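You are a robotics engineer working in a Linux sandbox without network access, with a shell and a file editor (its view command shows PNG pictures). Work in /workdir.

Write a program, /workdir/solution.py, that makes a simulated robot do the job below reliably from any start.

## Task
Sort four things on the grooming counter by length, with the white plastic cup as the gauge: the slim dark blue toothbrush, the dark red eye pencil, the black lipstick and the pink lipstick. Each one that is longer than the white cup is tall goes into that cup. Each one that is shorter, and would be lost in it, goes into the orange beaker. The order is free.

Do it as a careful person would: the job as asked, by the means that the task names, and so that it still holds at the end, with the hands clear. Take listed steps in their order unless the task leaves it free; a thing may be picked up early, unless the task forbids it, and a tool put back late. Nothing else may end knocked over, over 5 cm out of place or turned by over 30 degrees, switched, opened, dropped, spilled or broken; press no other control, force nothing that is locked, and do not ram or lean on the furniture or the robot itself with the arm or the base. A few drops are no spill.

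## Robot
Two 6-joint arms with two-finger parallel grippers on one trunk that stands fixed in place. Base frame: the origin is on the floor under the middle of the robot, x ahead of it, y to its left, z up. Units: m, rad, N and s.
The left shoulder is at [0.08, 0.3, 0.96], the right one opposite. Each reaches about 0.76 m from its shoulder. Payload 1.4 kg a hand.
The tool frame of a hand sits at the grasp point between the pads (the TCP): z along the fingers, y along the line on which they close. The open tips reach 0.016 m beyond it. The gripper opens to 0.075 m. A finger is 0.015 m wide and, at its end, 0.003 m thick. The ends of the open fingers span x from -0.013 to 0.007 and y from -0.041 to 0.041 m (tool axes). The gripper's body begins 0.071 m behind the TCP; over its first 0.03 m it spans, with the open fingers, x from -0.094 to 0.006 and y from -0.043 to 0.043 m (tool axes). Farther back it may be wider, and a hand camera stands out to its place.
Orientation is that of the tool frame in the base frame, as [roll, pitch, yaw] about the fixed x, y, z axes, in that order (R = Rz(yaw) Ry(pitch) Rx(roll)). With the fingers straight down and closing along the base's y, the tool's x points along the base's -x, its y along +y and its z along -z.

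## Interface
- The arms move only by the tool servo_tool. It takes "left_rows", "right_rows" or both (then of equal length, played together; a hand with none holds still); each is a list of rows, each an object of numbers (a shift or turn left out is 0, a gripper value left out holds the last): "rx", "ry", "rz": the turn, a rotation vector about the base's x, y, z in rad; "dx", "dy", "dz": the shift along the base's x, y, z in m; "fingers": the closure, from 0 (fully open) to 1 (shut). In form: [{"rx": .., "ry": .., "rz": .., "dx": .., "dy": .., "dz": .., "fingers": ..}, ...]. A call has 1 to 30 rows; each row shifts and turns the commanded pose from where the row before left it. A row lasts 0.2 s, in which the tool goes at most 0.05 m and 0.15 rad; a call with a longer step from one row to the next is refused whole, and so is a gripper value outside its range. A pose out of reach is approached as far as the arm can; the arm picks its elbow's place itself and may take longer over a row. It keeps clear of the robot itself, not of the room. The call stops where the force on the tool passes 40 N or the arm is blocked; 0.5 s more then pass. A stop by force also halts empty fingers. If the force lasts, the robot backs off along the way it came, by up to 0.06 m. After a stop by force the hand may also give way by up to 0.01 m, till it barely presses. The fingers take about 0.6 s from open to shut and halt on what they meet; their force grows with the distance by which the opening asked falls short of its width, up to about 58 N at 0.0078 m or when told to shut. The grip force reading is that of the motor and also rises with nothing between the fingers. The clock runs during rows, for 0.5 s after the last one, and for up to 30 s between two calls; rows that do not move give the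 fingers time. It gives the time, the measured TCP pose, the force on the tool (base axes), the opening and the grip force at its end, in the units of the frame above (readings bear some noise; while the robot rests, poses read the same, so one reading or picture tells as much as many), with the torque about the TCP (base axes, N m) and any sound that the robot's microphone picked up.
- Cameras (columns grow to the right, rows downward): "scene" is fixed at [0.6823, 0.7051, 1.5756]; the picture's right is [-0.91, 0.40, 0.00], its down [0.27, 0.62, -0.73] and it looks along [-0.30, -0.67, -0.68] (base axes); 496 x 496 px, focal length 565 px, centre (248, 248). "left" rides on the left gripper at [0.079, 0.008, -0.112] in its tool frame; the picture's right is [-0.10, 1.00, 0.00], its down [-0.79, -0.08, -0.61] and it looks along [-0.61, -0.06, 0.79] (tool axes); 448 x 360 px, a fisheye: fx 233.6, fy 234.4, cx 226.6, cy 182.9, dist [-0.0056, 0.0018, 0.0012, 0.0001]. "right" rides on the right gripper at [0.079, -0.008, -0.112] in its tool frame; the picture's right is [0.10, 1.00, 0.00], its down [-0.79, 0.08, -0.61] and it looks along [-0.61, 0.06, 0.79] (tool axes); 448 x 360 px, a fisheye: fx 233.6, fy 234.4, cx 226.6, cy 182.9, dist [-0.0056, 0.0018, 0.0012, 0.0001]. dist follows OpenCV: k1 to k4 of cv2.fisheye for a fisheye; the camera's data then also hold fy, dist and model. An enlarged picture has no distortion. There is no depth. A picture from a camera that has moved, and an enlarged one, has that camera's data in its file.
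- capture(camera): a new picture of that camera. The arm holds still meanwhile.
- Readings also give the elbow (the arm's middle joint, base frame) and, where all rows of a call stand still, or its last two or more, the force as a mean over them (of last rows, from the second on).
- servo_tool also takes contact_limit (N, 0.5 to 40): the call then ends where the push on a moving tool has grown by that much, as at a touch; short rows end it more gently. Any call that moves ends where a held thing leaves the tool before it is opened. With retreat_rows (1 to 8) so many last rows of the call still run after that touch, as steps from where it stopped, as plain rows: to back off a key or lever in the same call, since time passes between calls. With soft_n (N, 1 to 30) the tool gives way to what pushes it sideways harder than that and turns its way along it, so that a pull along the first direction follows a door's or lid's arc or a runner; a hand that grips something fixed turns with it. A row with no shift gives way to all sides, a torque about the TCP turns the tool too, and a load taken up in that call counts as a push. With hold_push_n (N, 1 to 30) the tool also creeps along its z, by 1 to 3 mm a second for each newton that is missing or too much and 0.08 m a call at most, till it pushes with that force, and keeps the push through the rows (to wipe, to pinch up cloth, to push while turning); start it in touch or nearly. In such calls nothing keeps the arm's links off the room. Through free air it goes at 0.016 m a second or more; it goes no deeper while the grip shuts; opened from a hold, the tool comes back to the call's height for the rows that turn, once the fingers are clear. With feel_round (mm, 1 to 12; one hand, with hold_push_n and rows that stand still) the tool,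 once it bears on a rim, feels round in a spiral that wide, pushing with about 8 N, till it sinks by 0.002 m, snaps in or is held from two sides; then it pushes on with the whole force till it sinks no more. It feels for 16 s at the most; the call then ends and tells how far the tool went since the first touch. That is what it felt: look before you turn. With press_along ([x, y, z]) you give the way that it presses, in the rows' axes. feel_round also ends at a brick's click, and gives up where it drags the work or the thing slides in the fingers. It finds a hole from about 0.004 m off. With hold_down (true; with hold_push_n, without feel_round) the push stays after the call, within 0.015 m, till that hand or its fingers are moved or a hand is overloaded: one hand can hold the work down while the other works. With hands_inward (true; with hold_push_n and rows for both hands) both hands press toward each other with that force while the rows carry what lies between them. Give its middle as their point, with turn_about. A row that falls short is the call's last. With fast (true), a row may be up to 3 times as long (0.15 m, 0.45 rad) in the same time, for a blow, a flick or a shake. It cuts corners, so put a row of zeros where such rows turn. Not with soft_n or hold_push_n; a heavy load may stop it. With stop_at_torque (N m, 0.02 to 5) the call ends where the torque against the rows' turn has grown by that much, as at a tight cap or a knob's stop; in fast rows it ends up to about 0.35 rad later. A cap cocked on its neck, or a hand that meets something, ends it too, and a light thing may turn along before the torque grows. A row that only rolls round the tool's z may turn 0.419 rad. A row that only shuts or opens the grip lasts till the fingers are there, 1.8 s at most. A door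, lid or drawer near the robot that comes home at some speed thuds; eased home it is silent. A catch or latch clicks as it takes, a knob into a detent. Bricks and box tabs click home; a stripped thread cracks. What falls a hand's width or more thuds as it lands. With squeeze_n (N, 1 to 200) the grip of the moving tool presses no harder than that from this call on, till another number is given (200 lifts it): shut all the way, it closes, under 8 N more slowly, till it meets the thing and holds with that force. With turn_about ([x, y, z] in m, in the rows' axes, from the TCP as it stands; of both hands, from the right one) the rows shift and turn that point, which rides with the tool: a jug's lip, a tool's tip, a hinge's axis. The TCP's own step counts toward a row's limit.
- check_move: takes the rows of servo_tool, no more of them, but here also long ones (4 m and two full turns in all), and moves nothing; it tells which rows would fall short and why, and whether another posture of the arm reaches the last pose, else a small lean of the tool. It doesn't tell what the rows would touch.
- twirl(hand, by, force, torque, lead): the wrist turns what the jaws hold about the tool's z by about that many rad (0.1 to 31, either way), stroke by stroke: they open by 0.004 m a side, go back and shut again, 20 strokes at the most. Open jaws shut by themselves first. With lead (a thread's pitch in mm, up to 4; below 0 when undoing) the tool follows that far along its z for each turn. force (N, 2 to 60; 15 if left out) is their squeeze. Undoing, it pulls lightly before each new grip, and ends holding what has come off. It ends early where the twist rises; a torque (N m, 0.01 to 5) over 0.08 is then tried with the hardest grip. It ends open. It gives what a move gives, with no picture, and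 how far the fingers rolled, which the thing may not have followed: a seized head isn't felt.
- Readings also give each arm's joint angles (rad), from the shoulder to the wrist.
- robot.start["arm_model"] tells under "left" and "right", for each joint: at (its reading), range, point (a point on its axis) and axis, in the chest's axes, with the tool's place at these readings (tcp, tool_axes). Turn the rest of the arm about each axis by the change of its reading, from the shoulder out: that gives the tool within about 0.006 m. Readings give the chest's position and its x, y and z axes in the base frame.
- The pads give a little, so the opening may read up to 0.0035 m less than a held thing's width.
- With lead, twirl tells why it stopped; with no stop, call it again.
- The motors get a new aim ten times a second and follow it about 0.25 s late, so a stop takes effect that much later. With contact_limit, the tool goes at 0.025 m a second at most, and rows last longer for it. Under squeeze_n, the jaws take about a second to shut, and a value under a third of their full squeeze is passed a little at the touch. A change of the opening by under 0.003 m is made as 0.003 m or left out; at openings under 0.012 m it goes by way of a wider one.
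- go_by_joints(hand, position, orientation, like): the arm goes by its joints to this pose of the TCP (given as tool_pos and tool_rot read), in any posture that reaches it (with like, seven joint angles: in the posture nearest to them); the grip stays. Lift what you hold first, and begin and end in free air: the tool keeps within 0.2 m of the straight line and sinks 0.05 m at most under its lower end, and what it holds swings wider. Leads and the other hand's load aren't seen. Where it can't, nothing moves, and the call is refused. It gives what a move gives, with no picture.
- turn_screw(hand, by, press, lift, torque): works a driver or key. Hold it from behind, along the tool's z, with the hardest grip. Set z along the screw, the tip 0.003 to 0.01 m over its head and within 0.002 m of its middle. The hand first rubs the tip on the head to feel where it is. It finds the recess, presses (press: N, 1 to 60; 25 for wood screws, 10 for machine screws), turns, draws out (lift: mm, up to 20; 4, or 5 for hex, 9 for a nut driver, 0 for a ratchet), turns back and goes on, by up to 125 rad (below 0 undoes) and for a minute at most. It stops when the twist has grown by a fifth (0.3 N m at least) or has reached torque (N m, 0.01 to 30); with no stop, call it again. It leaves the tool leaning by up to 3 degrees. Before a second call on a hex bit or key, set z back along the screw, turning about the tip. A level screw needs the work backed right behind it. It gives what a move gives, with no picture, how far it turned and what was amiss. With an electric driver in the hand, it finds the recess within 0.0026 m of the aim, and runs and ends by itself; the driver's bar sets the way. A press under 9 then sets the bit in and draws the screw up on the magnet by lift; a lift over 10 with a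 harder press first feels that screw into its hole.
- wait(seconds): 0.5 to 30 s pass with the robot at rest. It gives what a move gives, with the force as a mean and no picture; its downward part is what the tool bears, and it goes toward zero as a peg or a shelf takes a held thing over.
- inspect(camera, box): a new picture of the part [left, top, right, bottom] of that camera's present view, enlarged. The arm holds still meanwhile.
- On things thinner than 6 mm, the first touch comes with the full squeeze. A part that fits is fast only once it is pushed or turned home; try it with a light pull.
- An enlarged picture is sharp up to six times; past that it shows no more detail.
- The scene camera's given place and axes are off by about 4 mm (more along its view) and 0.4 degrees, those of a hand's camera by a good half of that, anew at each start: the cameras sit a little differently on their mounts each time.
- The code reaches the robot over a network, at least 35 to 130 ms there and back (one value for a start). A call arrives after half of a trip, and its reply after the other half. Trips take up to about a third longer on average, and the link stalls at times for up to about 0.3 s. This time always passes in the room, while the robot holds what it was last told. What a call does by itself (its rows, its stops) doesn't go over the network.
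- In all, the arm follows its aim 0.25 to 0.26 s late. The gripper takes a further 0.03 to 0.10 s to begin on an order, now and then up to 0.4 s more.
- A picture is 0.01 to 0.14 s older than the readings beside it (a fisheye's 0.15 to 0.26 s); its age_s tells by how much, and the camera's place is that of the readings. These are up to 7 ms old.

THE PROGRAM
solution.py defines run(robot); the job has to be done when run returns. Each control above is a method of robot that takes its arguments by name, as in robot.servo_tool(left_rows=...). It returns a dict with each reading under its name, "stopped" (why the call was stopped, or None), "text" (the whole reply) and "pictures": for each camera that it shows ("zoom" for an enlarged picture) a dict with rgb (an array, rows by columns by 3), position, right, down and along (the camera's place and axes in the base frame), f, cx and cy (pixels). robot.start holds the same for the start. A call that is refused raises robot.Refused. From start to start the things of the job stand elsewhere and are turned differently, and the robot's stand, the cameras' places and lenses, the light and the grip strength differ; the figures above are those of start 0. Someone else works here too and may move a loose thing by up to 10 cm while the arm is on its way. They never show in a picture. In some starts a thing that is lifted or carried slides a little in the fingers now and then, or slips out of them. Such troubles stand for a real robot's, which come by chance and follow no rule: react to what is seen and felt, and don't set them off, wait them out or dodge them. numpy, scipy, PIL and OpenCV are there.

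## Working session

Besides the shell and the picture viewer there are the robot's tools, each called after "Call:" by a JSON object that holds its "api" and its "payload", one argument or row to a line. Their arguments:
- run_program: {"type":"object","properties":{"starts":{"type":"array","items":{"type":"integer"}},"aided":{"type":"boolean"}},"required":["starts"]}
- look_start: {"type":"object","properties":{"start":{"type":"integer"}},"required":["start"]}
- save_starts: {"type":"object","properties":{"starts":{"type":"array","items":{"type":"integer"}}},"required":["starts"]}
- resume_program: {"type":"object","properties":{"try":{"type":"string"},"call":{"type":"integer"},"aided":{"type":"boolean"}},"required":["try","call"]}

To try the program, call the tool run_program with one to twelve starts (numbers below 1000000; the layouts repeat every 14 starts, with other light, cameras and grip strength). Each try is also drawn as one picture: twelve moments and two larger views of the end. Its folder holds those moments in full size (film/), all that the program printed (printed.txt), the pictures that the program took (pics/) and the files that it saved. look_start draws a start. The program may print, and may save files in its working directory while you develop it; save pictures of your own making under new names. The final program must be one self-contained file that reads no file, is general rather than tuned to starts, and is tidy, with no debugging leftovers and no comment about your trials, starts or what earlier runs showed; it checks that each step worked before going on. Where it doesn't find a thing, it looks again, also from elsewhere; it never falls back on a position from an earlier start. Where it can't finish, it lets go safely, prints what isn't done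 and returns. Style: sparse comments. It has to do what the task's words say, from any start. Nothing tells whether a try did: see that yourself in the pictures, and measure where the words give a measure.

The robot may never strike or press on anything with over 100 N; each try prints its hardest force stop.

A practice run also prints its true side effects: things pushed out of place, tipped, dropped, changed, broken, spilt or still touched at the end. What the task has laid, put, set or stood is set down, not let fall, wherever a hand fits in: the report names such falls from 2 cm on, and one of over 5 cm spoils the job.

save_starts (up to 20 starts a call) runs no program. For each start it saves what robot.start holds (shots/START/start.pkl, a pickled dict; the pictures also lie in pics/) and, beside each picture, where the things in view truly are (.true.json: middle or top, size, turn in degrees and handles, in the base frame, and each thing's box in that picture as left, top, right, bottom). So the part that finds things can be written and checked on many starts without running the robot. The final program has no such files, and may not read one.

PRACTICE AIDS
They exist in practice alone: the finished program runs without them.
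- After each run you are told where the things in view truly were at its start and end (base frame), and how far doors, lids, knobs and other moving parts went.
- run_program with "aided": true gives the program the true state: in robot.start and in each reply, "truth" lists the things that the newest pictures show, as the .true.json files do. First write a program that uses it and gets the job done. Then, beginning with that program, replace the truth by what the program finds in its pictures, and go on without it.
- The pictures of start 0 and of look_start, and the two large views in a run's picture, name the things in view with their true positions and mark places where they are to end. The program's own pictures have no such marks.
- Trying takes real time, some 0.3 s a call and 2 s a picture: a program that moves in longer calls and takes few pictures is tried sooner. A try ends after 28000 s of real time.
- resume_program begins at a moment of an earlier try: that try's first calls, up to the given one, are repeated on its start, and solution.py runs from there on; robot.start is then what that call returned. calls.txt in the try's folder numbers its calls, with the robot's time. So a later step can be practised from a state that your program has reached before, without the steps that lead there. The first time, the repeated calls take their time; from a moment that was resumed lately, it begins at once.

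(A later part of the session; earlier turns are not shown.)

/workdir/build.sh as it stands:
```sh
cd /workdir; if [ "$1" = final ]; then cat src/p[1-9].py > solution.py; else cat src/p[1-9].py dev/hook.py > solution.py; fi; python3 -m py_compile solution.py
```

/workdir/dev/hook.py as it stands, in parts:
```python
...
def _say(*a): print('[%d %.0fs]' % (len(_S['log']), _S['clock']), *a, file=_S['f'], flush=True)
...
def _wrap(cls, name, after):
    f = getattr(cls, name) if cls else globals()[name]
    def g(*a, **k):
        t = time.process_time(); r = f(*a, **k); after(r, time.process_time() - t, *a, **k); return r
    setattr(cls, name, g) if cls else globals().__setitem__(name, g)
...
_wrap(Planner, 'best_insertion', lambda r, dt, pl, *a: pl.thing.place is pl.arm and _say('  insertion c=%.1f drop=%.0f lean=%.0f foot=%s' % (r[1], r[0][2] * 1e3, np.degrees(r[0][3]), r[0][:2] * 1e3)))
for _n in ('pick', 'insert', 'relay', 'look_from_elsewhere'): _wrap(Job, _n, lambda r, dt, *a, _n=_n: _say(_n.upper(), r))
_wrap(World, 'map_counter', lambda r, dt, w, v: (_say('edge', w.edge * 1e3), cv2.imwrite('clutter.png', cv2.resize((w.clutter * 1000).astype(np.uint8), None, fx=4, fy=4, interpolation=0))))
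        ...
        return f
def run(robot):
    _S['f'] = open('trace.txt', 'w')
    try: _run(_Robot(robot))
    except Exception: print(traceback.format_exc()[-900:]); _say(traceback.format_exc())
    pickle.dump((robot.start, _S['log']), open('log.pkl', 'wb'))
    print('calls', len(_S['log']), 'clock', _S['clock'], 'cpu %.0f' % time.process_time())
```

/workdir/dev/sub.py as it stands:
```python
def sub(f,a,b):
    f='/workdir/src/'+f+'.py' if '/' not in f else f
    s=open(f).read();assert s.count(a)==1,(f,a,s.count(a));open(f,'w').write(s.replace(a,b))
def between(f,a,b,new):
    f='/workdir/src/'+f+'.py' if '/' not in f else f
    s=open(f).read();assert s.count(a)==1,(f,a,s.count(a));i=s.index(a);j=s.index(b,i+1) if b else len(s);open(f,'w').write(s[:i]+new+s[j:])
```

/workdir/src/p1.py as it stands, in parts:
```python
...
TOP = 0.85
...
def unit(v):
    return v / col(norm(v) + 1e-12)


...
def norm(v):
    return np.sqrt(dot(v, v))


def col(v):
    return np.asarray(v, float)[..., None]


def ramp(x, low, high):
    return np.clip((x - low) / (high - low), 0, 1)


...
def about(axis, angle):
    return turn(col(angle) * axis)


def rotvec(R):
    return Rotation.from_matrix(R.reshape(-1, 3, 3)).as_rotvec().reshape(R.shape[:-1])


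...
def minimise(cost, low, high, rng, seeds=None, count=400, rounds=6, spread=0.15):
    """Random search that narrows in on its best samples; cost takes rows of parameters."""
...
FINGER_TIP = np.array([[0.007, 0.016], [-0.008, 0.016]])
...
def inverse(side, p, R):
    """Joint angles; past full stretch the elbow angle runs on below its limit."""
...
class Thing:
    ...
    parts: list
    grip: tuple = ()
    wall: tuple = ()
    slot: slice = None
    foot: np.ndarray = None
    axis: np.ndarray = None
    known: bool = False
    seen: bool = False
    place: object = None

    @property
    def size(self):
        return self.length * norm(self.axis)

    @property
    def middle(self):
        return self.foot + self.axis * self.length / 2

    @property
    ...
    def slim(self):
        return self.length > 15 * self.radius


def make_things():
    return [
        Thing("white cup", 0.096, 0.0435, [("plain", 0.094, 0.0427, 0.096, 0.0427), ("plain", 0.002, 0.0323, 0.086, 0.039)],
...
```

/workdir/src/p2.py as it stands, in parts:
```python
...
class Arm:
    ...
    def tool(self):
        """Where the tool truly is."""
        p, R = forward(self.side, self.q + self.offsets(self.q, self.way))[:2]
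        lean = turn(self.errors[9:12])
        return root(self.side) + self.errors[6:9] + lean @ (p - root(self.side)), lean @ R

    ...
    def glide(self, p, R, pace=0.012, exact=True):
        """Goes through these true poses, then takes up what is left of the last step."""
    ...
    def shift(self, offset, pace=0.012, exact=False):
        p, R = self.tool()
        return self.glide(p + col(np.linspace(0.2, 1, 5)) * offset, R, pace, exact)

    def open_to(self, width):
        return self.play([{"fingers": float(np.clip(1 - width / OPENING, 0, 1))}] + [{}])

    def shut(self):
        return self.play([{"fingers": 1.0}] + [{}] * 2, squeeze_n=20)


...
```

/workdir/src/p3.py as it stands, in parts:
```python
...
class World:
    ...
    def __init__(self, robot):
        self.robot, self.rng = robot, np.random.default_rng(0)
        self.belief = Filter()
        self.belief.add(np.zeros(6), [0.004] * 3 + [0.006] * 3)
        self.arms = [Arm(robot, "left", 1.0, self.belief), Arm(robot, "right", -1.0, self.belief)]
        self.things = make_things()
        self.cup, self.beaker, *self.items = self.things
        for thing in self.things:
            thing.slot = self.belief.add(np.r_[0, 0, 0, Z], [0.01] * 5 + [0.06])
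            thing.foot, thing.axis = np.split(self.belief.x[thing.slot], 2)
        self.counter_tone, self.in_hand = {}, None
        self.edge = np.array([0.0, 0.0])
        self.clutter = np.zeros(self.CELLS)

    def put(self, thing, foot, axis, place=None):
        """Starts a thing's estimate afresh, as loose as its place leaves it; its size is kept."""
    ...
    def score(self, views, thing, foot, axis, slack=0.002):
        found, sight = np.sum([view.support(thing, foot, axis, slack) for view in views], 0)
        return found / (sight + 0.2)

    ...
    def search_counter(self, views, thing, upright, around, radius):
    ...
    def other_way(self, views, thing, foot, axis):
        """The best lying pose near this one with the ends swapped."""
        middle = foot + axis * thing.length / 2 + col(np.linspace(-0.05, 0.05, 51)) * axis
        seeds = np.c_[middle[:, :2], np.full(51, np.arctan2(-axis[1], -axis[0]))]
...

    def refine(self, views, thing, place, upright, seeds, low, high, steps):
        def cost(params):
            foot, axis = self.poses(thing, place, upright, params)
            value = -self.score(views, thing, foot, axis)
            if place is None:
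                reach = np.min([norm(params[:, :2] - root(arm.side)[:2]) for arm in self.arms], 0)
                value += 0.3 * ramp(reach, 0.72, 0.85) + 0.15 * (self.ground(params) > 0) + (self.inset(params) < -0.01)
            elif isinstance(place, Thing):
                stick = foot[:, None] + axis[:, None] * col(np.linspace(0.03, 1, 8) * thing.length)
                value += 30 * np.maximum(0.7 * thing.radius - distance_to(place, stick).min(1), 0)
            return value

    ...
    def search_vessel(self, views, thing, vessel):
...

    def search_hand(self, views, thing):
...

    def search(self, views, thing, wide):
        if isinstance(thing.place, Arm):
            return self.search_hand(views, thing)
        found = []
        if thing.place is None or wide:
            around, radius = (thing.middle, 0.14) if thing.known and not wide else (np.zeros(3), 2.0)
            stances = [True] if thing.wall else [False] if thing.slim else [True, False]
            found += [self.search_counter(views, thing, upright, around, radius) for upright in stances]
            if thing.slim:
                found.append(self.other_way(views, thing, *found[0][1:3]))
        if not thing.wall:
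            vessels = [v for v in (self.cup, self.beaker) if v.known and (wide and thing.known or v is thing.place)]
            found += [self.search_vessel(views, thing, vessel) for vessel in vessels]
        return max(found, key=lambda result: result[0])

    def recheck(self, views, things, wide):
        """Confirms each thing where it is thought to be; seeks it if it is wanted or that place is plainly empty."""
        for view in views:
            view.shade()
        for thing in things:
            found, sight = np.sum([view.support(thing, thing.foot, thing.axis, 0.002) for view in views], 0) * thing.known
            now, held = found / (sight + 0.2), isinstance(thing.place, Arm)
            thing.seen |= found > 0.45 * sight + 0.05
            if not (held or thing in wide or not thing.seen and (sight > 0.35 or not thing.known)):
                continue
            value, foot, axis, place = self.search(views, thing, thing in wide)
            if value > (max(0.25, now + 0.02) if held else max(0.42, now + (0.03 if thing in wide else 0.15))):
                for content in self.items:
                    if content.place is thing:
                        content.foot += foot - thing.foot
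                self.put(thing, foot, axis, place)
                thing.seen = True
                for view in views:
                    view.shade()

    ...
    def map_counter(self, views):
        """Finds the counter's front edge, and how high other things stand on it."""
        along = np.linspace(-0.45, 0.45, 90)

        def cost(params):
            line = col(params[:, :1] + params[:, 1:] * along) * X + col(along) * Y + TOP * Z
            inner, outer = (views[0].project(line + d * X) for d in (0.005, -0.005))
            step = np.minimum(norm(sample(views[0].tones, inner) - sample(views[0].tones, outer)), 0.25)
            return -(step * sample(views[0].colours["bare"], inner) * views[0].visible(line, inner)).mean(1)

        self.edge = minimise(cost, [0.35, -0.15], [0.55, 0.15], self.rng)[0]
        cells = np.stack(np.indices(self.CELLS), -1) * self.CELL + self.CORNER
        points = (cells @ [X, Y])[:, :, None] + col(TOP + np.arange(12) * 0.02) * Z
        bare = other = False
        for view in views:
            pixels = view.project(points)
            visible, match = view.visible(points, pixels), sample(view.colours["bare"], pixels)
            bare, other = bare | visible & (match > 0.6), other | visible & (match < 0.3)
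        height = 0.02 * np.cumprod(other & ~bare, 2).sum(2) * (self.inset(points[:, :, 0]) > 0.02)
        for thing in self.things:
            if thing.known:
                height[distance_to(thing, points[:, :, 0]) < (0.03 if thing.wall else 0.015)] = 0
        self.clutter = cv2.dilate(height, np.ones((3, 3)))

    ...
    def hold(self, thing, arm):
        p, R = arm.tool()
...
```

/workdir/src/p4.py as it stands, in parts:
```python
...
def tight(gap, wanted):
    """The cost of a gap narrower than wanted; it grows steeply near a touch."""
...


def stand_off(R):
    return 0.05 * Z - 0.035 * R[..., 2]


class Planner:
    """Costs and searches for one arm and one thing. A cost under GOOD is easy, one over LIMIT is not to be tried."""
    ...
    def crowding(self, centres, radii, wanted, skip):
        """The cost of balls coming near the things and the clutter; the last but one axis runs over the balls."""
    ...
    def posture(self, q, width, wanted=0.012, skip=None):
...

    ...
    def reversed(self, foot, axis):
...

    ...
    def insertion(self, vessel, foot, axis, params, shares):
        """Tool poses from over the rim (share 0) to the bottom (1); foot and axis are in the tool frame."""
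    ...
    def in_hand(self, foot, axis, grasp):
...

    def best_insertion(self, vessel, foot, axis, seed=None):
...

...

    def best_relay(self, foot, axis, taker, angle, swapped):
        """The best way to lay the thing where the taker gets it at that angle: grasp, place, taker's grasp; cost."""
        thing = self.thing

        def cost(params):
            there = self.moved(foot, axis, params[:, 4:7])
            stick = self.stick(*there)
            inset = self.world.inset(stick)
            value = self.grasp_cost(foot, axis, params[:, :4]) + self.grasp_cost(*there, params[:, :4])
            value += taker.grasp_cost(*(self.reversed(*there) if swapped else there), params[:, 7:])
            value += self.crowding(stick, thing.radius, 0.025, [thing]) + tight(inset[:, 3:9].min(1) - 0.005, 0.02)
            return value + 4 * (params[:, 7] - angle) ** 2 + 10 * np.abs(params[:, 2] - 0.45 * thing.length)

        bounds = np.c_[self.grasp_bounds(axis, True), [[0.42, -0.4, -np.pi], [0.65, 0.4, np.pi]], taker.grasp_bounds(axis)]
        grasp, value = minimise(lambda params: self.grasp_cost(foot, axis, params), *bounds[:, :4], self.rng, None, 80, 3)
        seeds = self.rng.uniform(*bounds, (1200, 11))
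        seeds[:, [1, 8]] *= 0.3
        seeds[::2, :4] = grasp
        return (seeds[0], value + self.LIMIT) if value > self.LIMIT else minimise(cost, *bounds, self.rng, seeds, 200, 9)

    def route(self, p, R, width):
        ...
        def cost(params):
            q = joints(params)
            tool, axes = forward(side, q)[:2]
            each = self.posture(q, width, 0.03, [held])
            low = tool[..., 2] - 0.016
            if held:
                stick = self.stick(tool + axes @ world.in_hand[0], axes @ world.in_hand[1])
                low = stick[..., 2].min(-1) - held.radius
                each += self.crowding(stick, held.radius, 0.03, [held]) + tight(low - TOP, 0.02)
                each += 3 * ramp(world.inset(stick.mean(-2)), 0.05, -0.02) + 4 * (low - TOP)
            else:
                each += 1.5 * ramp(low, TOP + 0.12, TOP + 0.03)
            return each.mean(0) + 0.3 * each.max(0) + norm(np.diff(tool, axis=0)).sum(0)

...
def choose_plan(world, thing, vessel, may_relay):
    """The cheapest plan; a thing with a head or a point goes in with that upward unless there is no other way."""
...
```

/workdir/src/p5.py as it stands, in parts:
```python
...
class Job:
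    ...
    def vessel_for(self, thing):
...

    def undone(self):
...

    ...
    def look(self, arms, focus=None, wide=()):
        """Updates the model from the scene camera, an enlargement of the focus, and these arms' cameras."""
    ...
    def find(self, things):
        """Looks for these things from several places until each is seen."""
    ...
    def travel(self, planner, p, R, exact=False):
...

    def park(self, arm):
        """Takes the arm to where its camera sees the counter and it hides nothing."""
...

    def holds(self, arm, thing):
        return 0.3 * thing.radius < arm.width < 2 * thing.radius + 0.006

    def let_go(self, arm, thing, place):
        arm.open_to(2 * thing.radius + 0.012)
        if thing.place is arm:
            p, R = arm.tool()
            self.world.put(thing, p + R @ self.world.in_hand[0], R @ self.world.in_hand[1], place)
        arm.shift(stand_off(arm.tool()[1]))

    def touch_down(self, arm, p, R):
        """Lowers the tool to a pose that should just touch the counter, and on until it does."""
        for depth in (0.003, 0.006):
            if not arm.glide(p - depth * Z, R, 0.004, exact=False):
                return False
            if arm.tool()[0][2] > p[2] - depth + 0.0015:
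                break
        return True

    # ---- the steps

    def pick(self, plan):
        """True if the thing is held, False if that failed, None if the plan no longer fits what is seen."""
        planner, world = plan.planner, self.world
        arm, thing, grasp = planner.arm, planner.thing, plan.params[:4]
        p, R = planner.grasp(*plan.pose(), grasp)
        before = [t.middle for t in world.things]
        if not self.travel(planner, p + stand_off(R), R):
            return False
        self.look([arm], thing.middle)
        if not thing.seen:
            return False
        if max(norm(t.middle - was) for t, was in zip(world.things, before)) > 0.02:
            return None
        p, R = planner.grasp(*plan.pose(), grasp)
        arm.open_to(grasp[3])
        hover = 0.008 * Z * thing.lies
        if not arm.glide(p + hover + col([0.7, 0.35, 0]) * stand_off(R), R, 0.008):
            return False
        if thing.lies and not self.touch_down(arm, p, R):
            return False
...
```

```bash
cd /workdir && cp -r src src_v1 && cat > /tmp/e1.py <<'E'
import sys; sys.path.insert(0,'/workdir/dev')
from sub import *
# --- world: first survey as the record of what else stands about
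sub('p3','''        self.counter_tone, self.in_hand = {}, None
''','''        self.counter_tone, self.in_hand = {}, None
        self.survey, self.origin = [], {}
''')
sub('p3','''            elif isinstance(place, Thing):
                stick =''','''                if thing in self.origin:
                    elsewhere = norm(foot + axis * thing.length / 2 - self.origin[thing]) > 0.6 * thing.length
                    value += elsewhere * np.maximum(self.score(self.survey, thing, foot, axis) - 0.2, 0)
            elif isinstance(place, Thing):
                stick =''')
between('p3','    def search(self, views, thing, wide):','    def recheck(','''    def search(self, views, thing, wide):
        """The thing's likeliest pose: score, foot, axis and place. A change of place has to show more plainly."""
        if isinstance(thing.place, Arm):
            return self.search_hand(views, thing)
        found = []
        if thing.place is None or wide:
            around, radius = (thing.middle, 0.14) if thing.known and not wide else (np.zeros(3), 2.0)
            stances = [True] if thing.wall else [False] if thing.slim else [True, False]
            found += [self.search_counter(views, thing, upright, around, radius) for upright in stances]
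            if thing.slim:
                found.append(self.other_way(views, thing, *found[0][1:3]))
        if thing in self.items:
            vessels = [v for v in (self.cup, self.beaker) if v is thing.place or v.known and wide and thing.lost_over(v)]
            found += [self.search_vessel(views, thing, vessel) for vessel in vessels]
        found = [(value - 0.1 * (place is not thing.place), foot, axis, place) for value, foot, axis, place in found]
        return max(found, key=lambda result: result[0])

''')
sub('p3','''v is thing.place or v.known and wide and thing.lost_over(v)]''','''v is thing.place or wide and thing.fell_near(v)]''')
sub('p1','''    place: object = None
''','''    place: object = None
    fell_at: np.ndarray = None
''')
sub('p1','''        return self.length > 15 * self.radius
''','''        return self.length > 15 * self.radius

    def fell_near(self, vessel):
        return self.fell_at is not None and norm((self.fell_at - vessel.foot)[:2]) < 0.07 + self.length / 2
''')
sub('p3','''        along = np.linspace(-0.45, 0.45, 90)
''','''        self.survey, self.origin = views, {thing: thing.middle for thing in self.things if thing.known}
        along = np.linspace(-0.45, 0.45, 90)
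''')
sub('p3','''"""Finds the counter's front edge, and how high other things stand on it."""''','''"""Finds the counter's front edge and how high other things stand; later searches discount what shows now."""''')

# --- planner: setting down
sub('p4','''    def best_relay(self''','''    def spot_cost(self, foot, axis):
        """How poor a place is to leave the thing: crowded, or where it might roll off the counter."""
        stick = self.stick(foot, axis)
        inset = self.world.inset(stick)
        rolls_off = ramp(inset.mean(-1) / (np.abs(axis[..., 1]) + 0.1), 0.07, 0.02)
        return (self.crowding(stick, self.thing.radius, 0.025, [self.thing]) + tight(inset[..., 3:9].min(-1) - 0.005, 0.02)
                + 1.5 * rolls_off)

    def laying(self, middle, R):
        """The tool's position at which the held thing, or else a fingertip, meets the counter under its middle."""
        thing = self.thing
        foot, axis = (R @ part for part in self.world.in_hand)
        girth = thing.radius * norm(unit(axis)[..., :2])
        low = np.minimum(foot[..., 2] + np.minimum(axis[..., 2], 0) * thing.length - girth,
                         (R[..., 2, ::2] @ FINGER_TIP.T).min(-1))
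        return (middle - foot - axis * thing.length / 2) * [1, 1, 0] + col(TOP - low) * Z

    def best_laying(self, middle, R, standing):
        """The tool's pose, near this wish, that sets the held thing down flat or standing; and its cost."""
        def pose(params):
            axes = about(Z, params[:, 2]) @ R @ about(Y, params[:, 3]) @ about(Z, params[:, 4])
            return self.laying(middle + params[:, :2] @ [X, Y], axes), axes

        def cost(params):
            p, axes = pose(params)
            foot, axis = p + axes @ self.world.in_hand[0], axes @ self.world.in_hand[1]
            askew = norm(unit(axis)[:, :2]) if standing else np.abs(unit(axis)[:, 2])
            q = inverse(self.arm.side, p + col([0, 0.5, 1])[:, None] * stand_off(axes), axes)
            return (self.posture(q, 2 * self.thing.radius + 0.012).max(0) + self.spot_cost(foot, axis) + 15 * askew
                    + 60 * norm(params[:, :2]) + 6 * np.abs(params[:, 2]) + norm(params[:, 3:]))

        span = np.array([0.15, 0.15, 1.0, 0.9, 0.4])
        seeds = span * self.rng.uniform(-1, 1, (300, 5)) * col(np.linspace(0, 1, 300) ** 2)
        params, value = minimise(cost, -span, span, self.rng, seeds, 100, 7, 0.06)
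        return *(part[0] for part in pose(params[None])), value

    def best_relay(self''')
sub('p4','''            stick = self.stick(*there)
            inset = self.world.inset(stick)
''','''            carried = norm(params[:, 4:6] - (foot + axis * thing.length / 2)[:2]) + 0.1 * np.abs(params[:, 6])
''')
sub('p4','''            value += self.crowding(stick, thing.radius, 0.025, [thing]) + tight(inset[:, 3:9].min(1) - 0.005, 0.02)
''','''            value += self.spot_cost(*there) + 3 * carried
''')
sub('p4','''                each += 3 * ramp(world.inset(stick.mean(-2)), 0.05, -0.02) + 4 * (low - TOP)
''','''                each += 3 * ramp(world.inset(stick.mean(-2)), 0.05, -0.02) + 4 * (low - TOP)
''')
between('p5','    def holds(self','def run(','''    def holds(self, arm, thing):
        return 0.3 * thing.radius < arm.width < 2 * thing.radius + 0.006

    def release(self, arm, thing, place):
        """Opens the hand and draws it away."""
        if thing.place is arm:
            p, R = arm.tool()
            self.world.put(thing, p + R @ self.world.in_hand[0], R @ self.world.in_hand[1], place)
            thing.fell_at = None if self.holds(arm, thing) else thing.middle
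        arm.open_to(max(arm.width, 2 * thing.radius + 0.012))
        arm.shift(stand_off(arm.tool()[1]))

    def touch_down(self, arm, p, R):
        """Lowers the tool to a pose that should just touch the counter, and on until it does."""
        for depth in (0.003, 0.006):
            if not arm.glide(p - depth * Z, R, 0.004, exact=False):
                return False
            if arm.tool()[0][2] > p[2] - depth + 0.0015:
                break
        return True

    # ---- the steps

    def pick(self, plan):
        """True if the thing is held, False if that failed, None if the plan no longer fits what is seen."""
        planner, world = plan.planner, self.world
        arm, thing, grasp = planner.arm, planner.thing, plan.params[:4]
        p, R = planner.grasp(*plan.pose(), grasp)
        before = [t.middle for t in world.things]
        if not self.travel(planner, p + stand_off(R), R):
            return False
        self.look([arm], thing.middle)
        if not thing.seen:
            return False
        if max(norm(t.middle - was) for t, was in zip(world.things, before)) > 0.02:
            return None
        p, R = planner.grasp(*plan.pose(), grasp)
        arm.open_to(grasp[3])
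        hover = 0.008 * Z * thing.lies
        if not arm.glide(p + hover + col([0.7, 0.35, 0]) * stand_off(R), R, 0.008):
            return False
        if thing.lies and not self.touch_down(arm, p, R):
            return False
        arm.shut()
        if not self.holds(arm, thing):
            return False
        world.hold(thing, arm)
        if not (arm.shift(0.012 * Z, 0.005) and self.holds(arm, thing)):
            return False
        arm.shift(stand_off(R), 0.008)
        if not self.holds(arm, thing):
            return False
        self.look([arm], arm.tool()[0])
        return True

    def insert(self, plan, vessel):
        planner, world = plan.planner, self.world
        arm, thing, params = planner.arm, planner.thing, plan.params[4:]
        for attempt in range(6):
            foot, axis = planner.reversed(*world.in_hand) if plan.swapped else world.in_hand
            params, cost = planner.best_insertion(vessel, foot, axis, params)
            if cost > Planner.GOOD:
                params, cost = min((params, cost), planner.best_insertion(vessel, foot, axis), key=lambda r: r[1])
            if cost > Planner.LIMIT + 6:
                return False
            p, R = (part[:, 0] for part in planner.insertion(vessel, foot, axis, params[None], np.linspace(0, 1, 9)))
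            here = arm.tool()
            if attempt and vessel.seen and norm(p[0] - here[0]) < 0.02 and norm(rotvec(R[0] @ here[1].T)) < 0.25:
                break
            if not self.travel(planner, p[0], R[0]) or not self.holds(arm, thing):
                return False
            self.look(world.arms, (vessel.middle + arm.tool()[0]) / 2)
        else:
            return False
        arm.glide(p[0], R[0], 0.008)
        if not self.holds(arm, thing):
            return False
        if not arm.glide(p, R, 0.008) and self.holds(arm, thing) and norm(arm.tool()[0] - p[-1]) > 0.015:
            arm.glide(p[0], R[0], 0.008, exact=False)
            return False
        self.release(arm, thing, vessel)
        return True

    def set_down(self, planner, middle, R, standing):
        """Sets the held thing on a free place of the counter, as near as may be to this one."""
        arm, thing = planner.arm, planner.thing
        for attempt in range(4):
            p, axes, _ = planner.best_laying(middle, R, standing)
            away = 0.6 * stand_off(axes)
            if attempt and norm(p + away - arm.tool()[0]) < 0.025:
                break
            self.travel(planner, p + away, axes)
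            if not self.holds(arm, thing):
                return False
            self.look([arm], arm.tool()[0])
        arm.glide(p + col([0.8, 0.4, 0]) * away + 0.008 * Z, axes, 0.008)
        if not self.holds(arm, thing):
            return False
        arm.glide(p, axes, 0.004, exact=False)
        self.release(arm, thing, None)
        return True

    def sort(self, thing):
        """One attempt to move the thing on toward its vessel."""
        world, vessel = self.world, self.vessel_for(thing)
        plan = choose_plan(world, thing, vessel, self.relays[thing] < 3)
        if plan.cost > Planner.LIMIT + 6:
            self.tries[thing] += 2
            return
        planner, arm = plan.planner, plan.planner.arm
        self.park(planner.other)
        back = thing.middle, planner.grasp(*plan.pose(), plan.params[:4])[1], not thing.lies
        held = self.pick(plan)
        if held is None:
            return
        if plan.direct:
            done = held and self.insert(plan, vessel)
        else:
            done = held and self.set_down(planner, plan.params[4:6] @ [X, Y], about(Z, plan.params[6]) @ back[1], False)
            self.relays[thing] += done
        if not done:
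            self.tries[thing] += 1
            if not (thing.place is arm and self.holds(arm, thing) and self.set_down(planner, *back)):
                self.release(arm, thing, None)
        self.park(arm)
        self.look(world.arms, thing.middle, [thing])
        if not self.find([thing]) and thing.place is None:
            thing.known = False

    def work(self):
        world = self.world
        for arm in world.arms:
            arm.shift(0.08 * Z - 0.02 * X, 0.025)
            self.park(arm)
        world.map_counter(self.look(world.arms, wide=world.things))
        self.find(world.things)
        for _ in range(30):
            ready = [thing for thing in self.undone() if thing.known and self.tries[thing] < 6]
            if not (ready and world.cup.known and world.beaker.known):
                break
            self.sort(min(ready, key=lambda thing: (self.tries[thing] // 3, round(thing.length, 2))))

    def finish(self):
        for arm in self.world.arms:
            self.park(arm)
        for thing in self.undone():
            print(f"Not done: the {thing.name} is not in the {self.vessel_for(thing).name}.")


''')
sub('/workdir/dev/hook.py',"'relay', 'look_from","'set_down', 'look_from")
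sub('/workdir/dev/hook.py',"for _n in ('pick'","_wrap(Planner, 'best_laying', lambda r, dt, *a: _say('  laying c=%.1f' % r[2], r[0] * 1e3))\nfor _n in ('pick'")
E
python3 /tmp/e1.py && sh build.sh && echo ok
```

```text
ok
```

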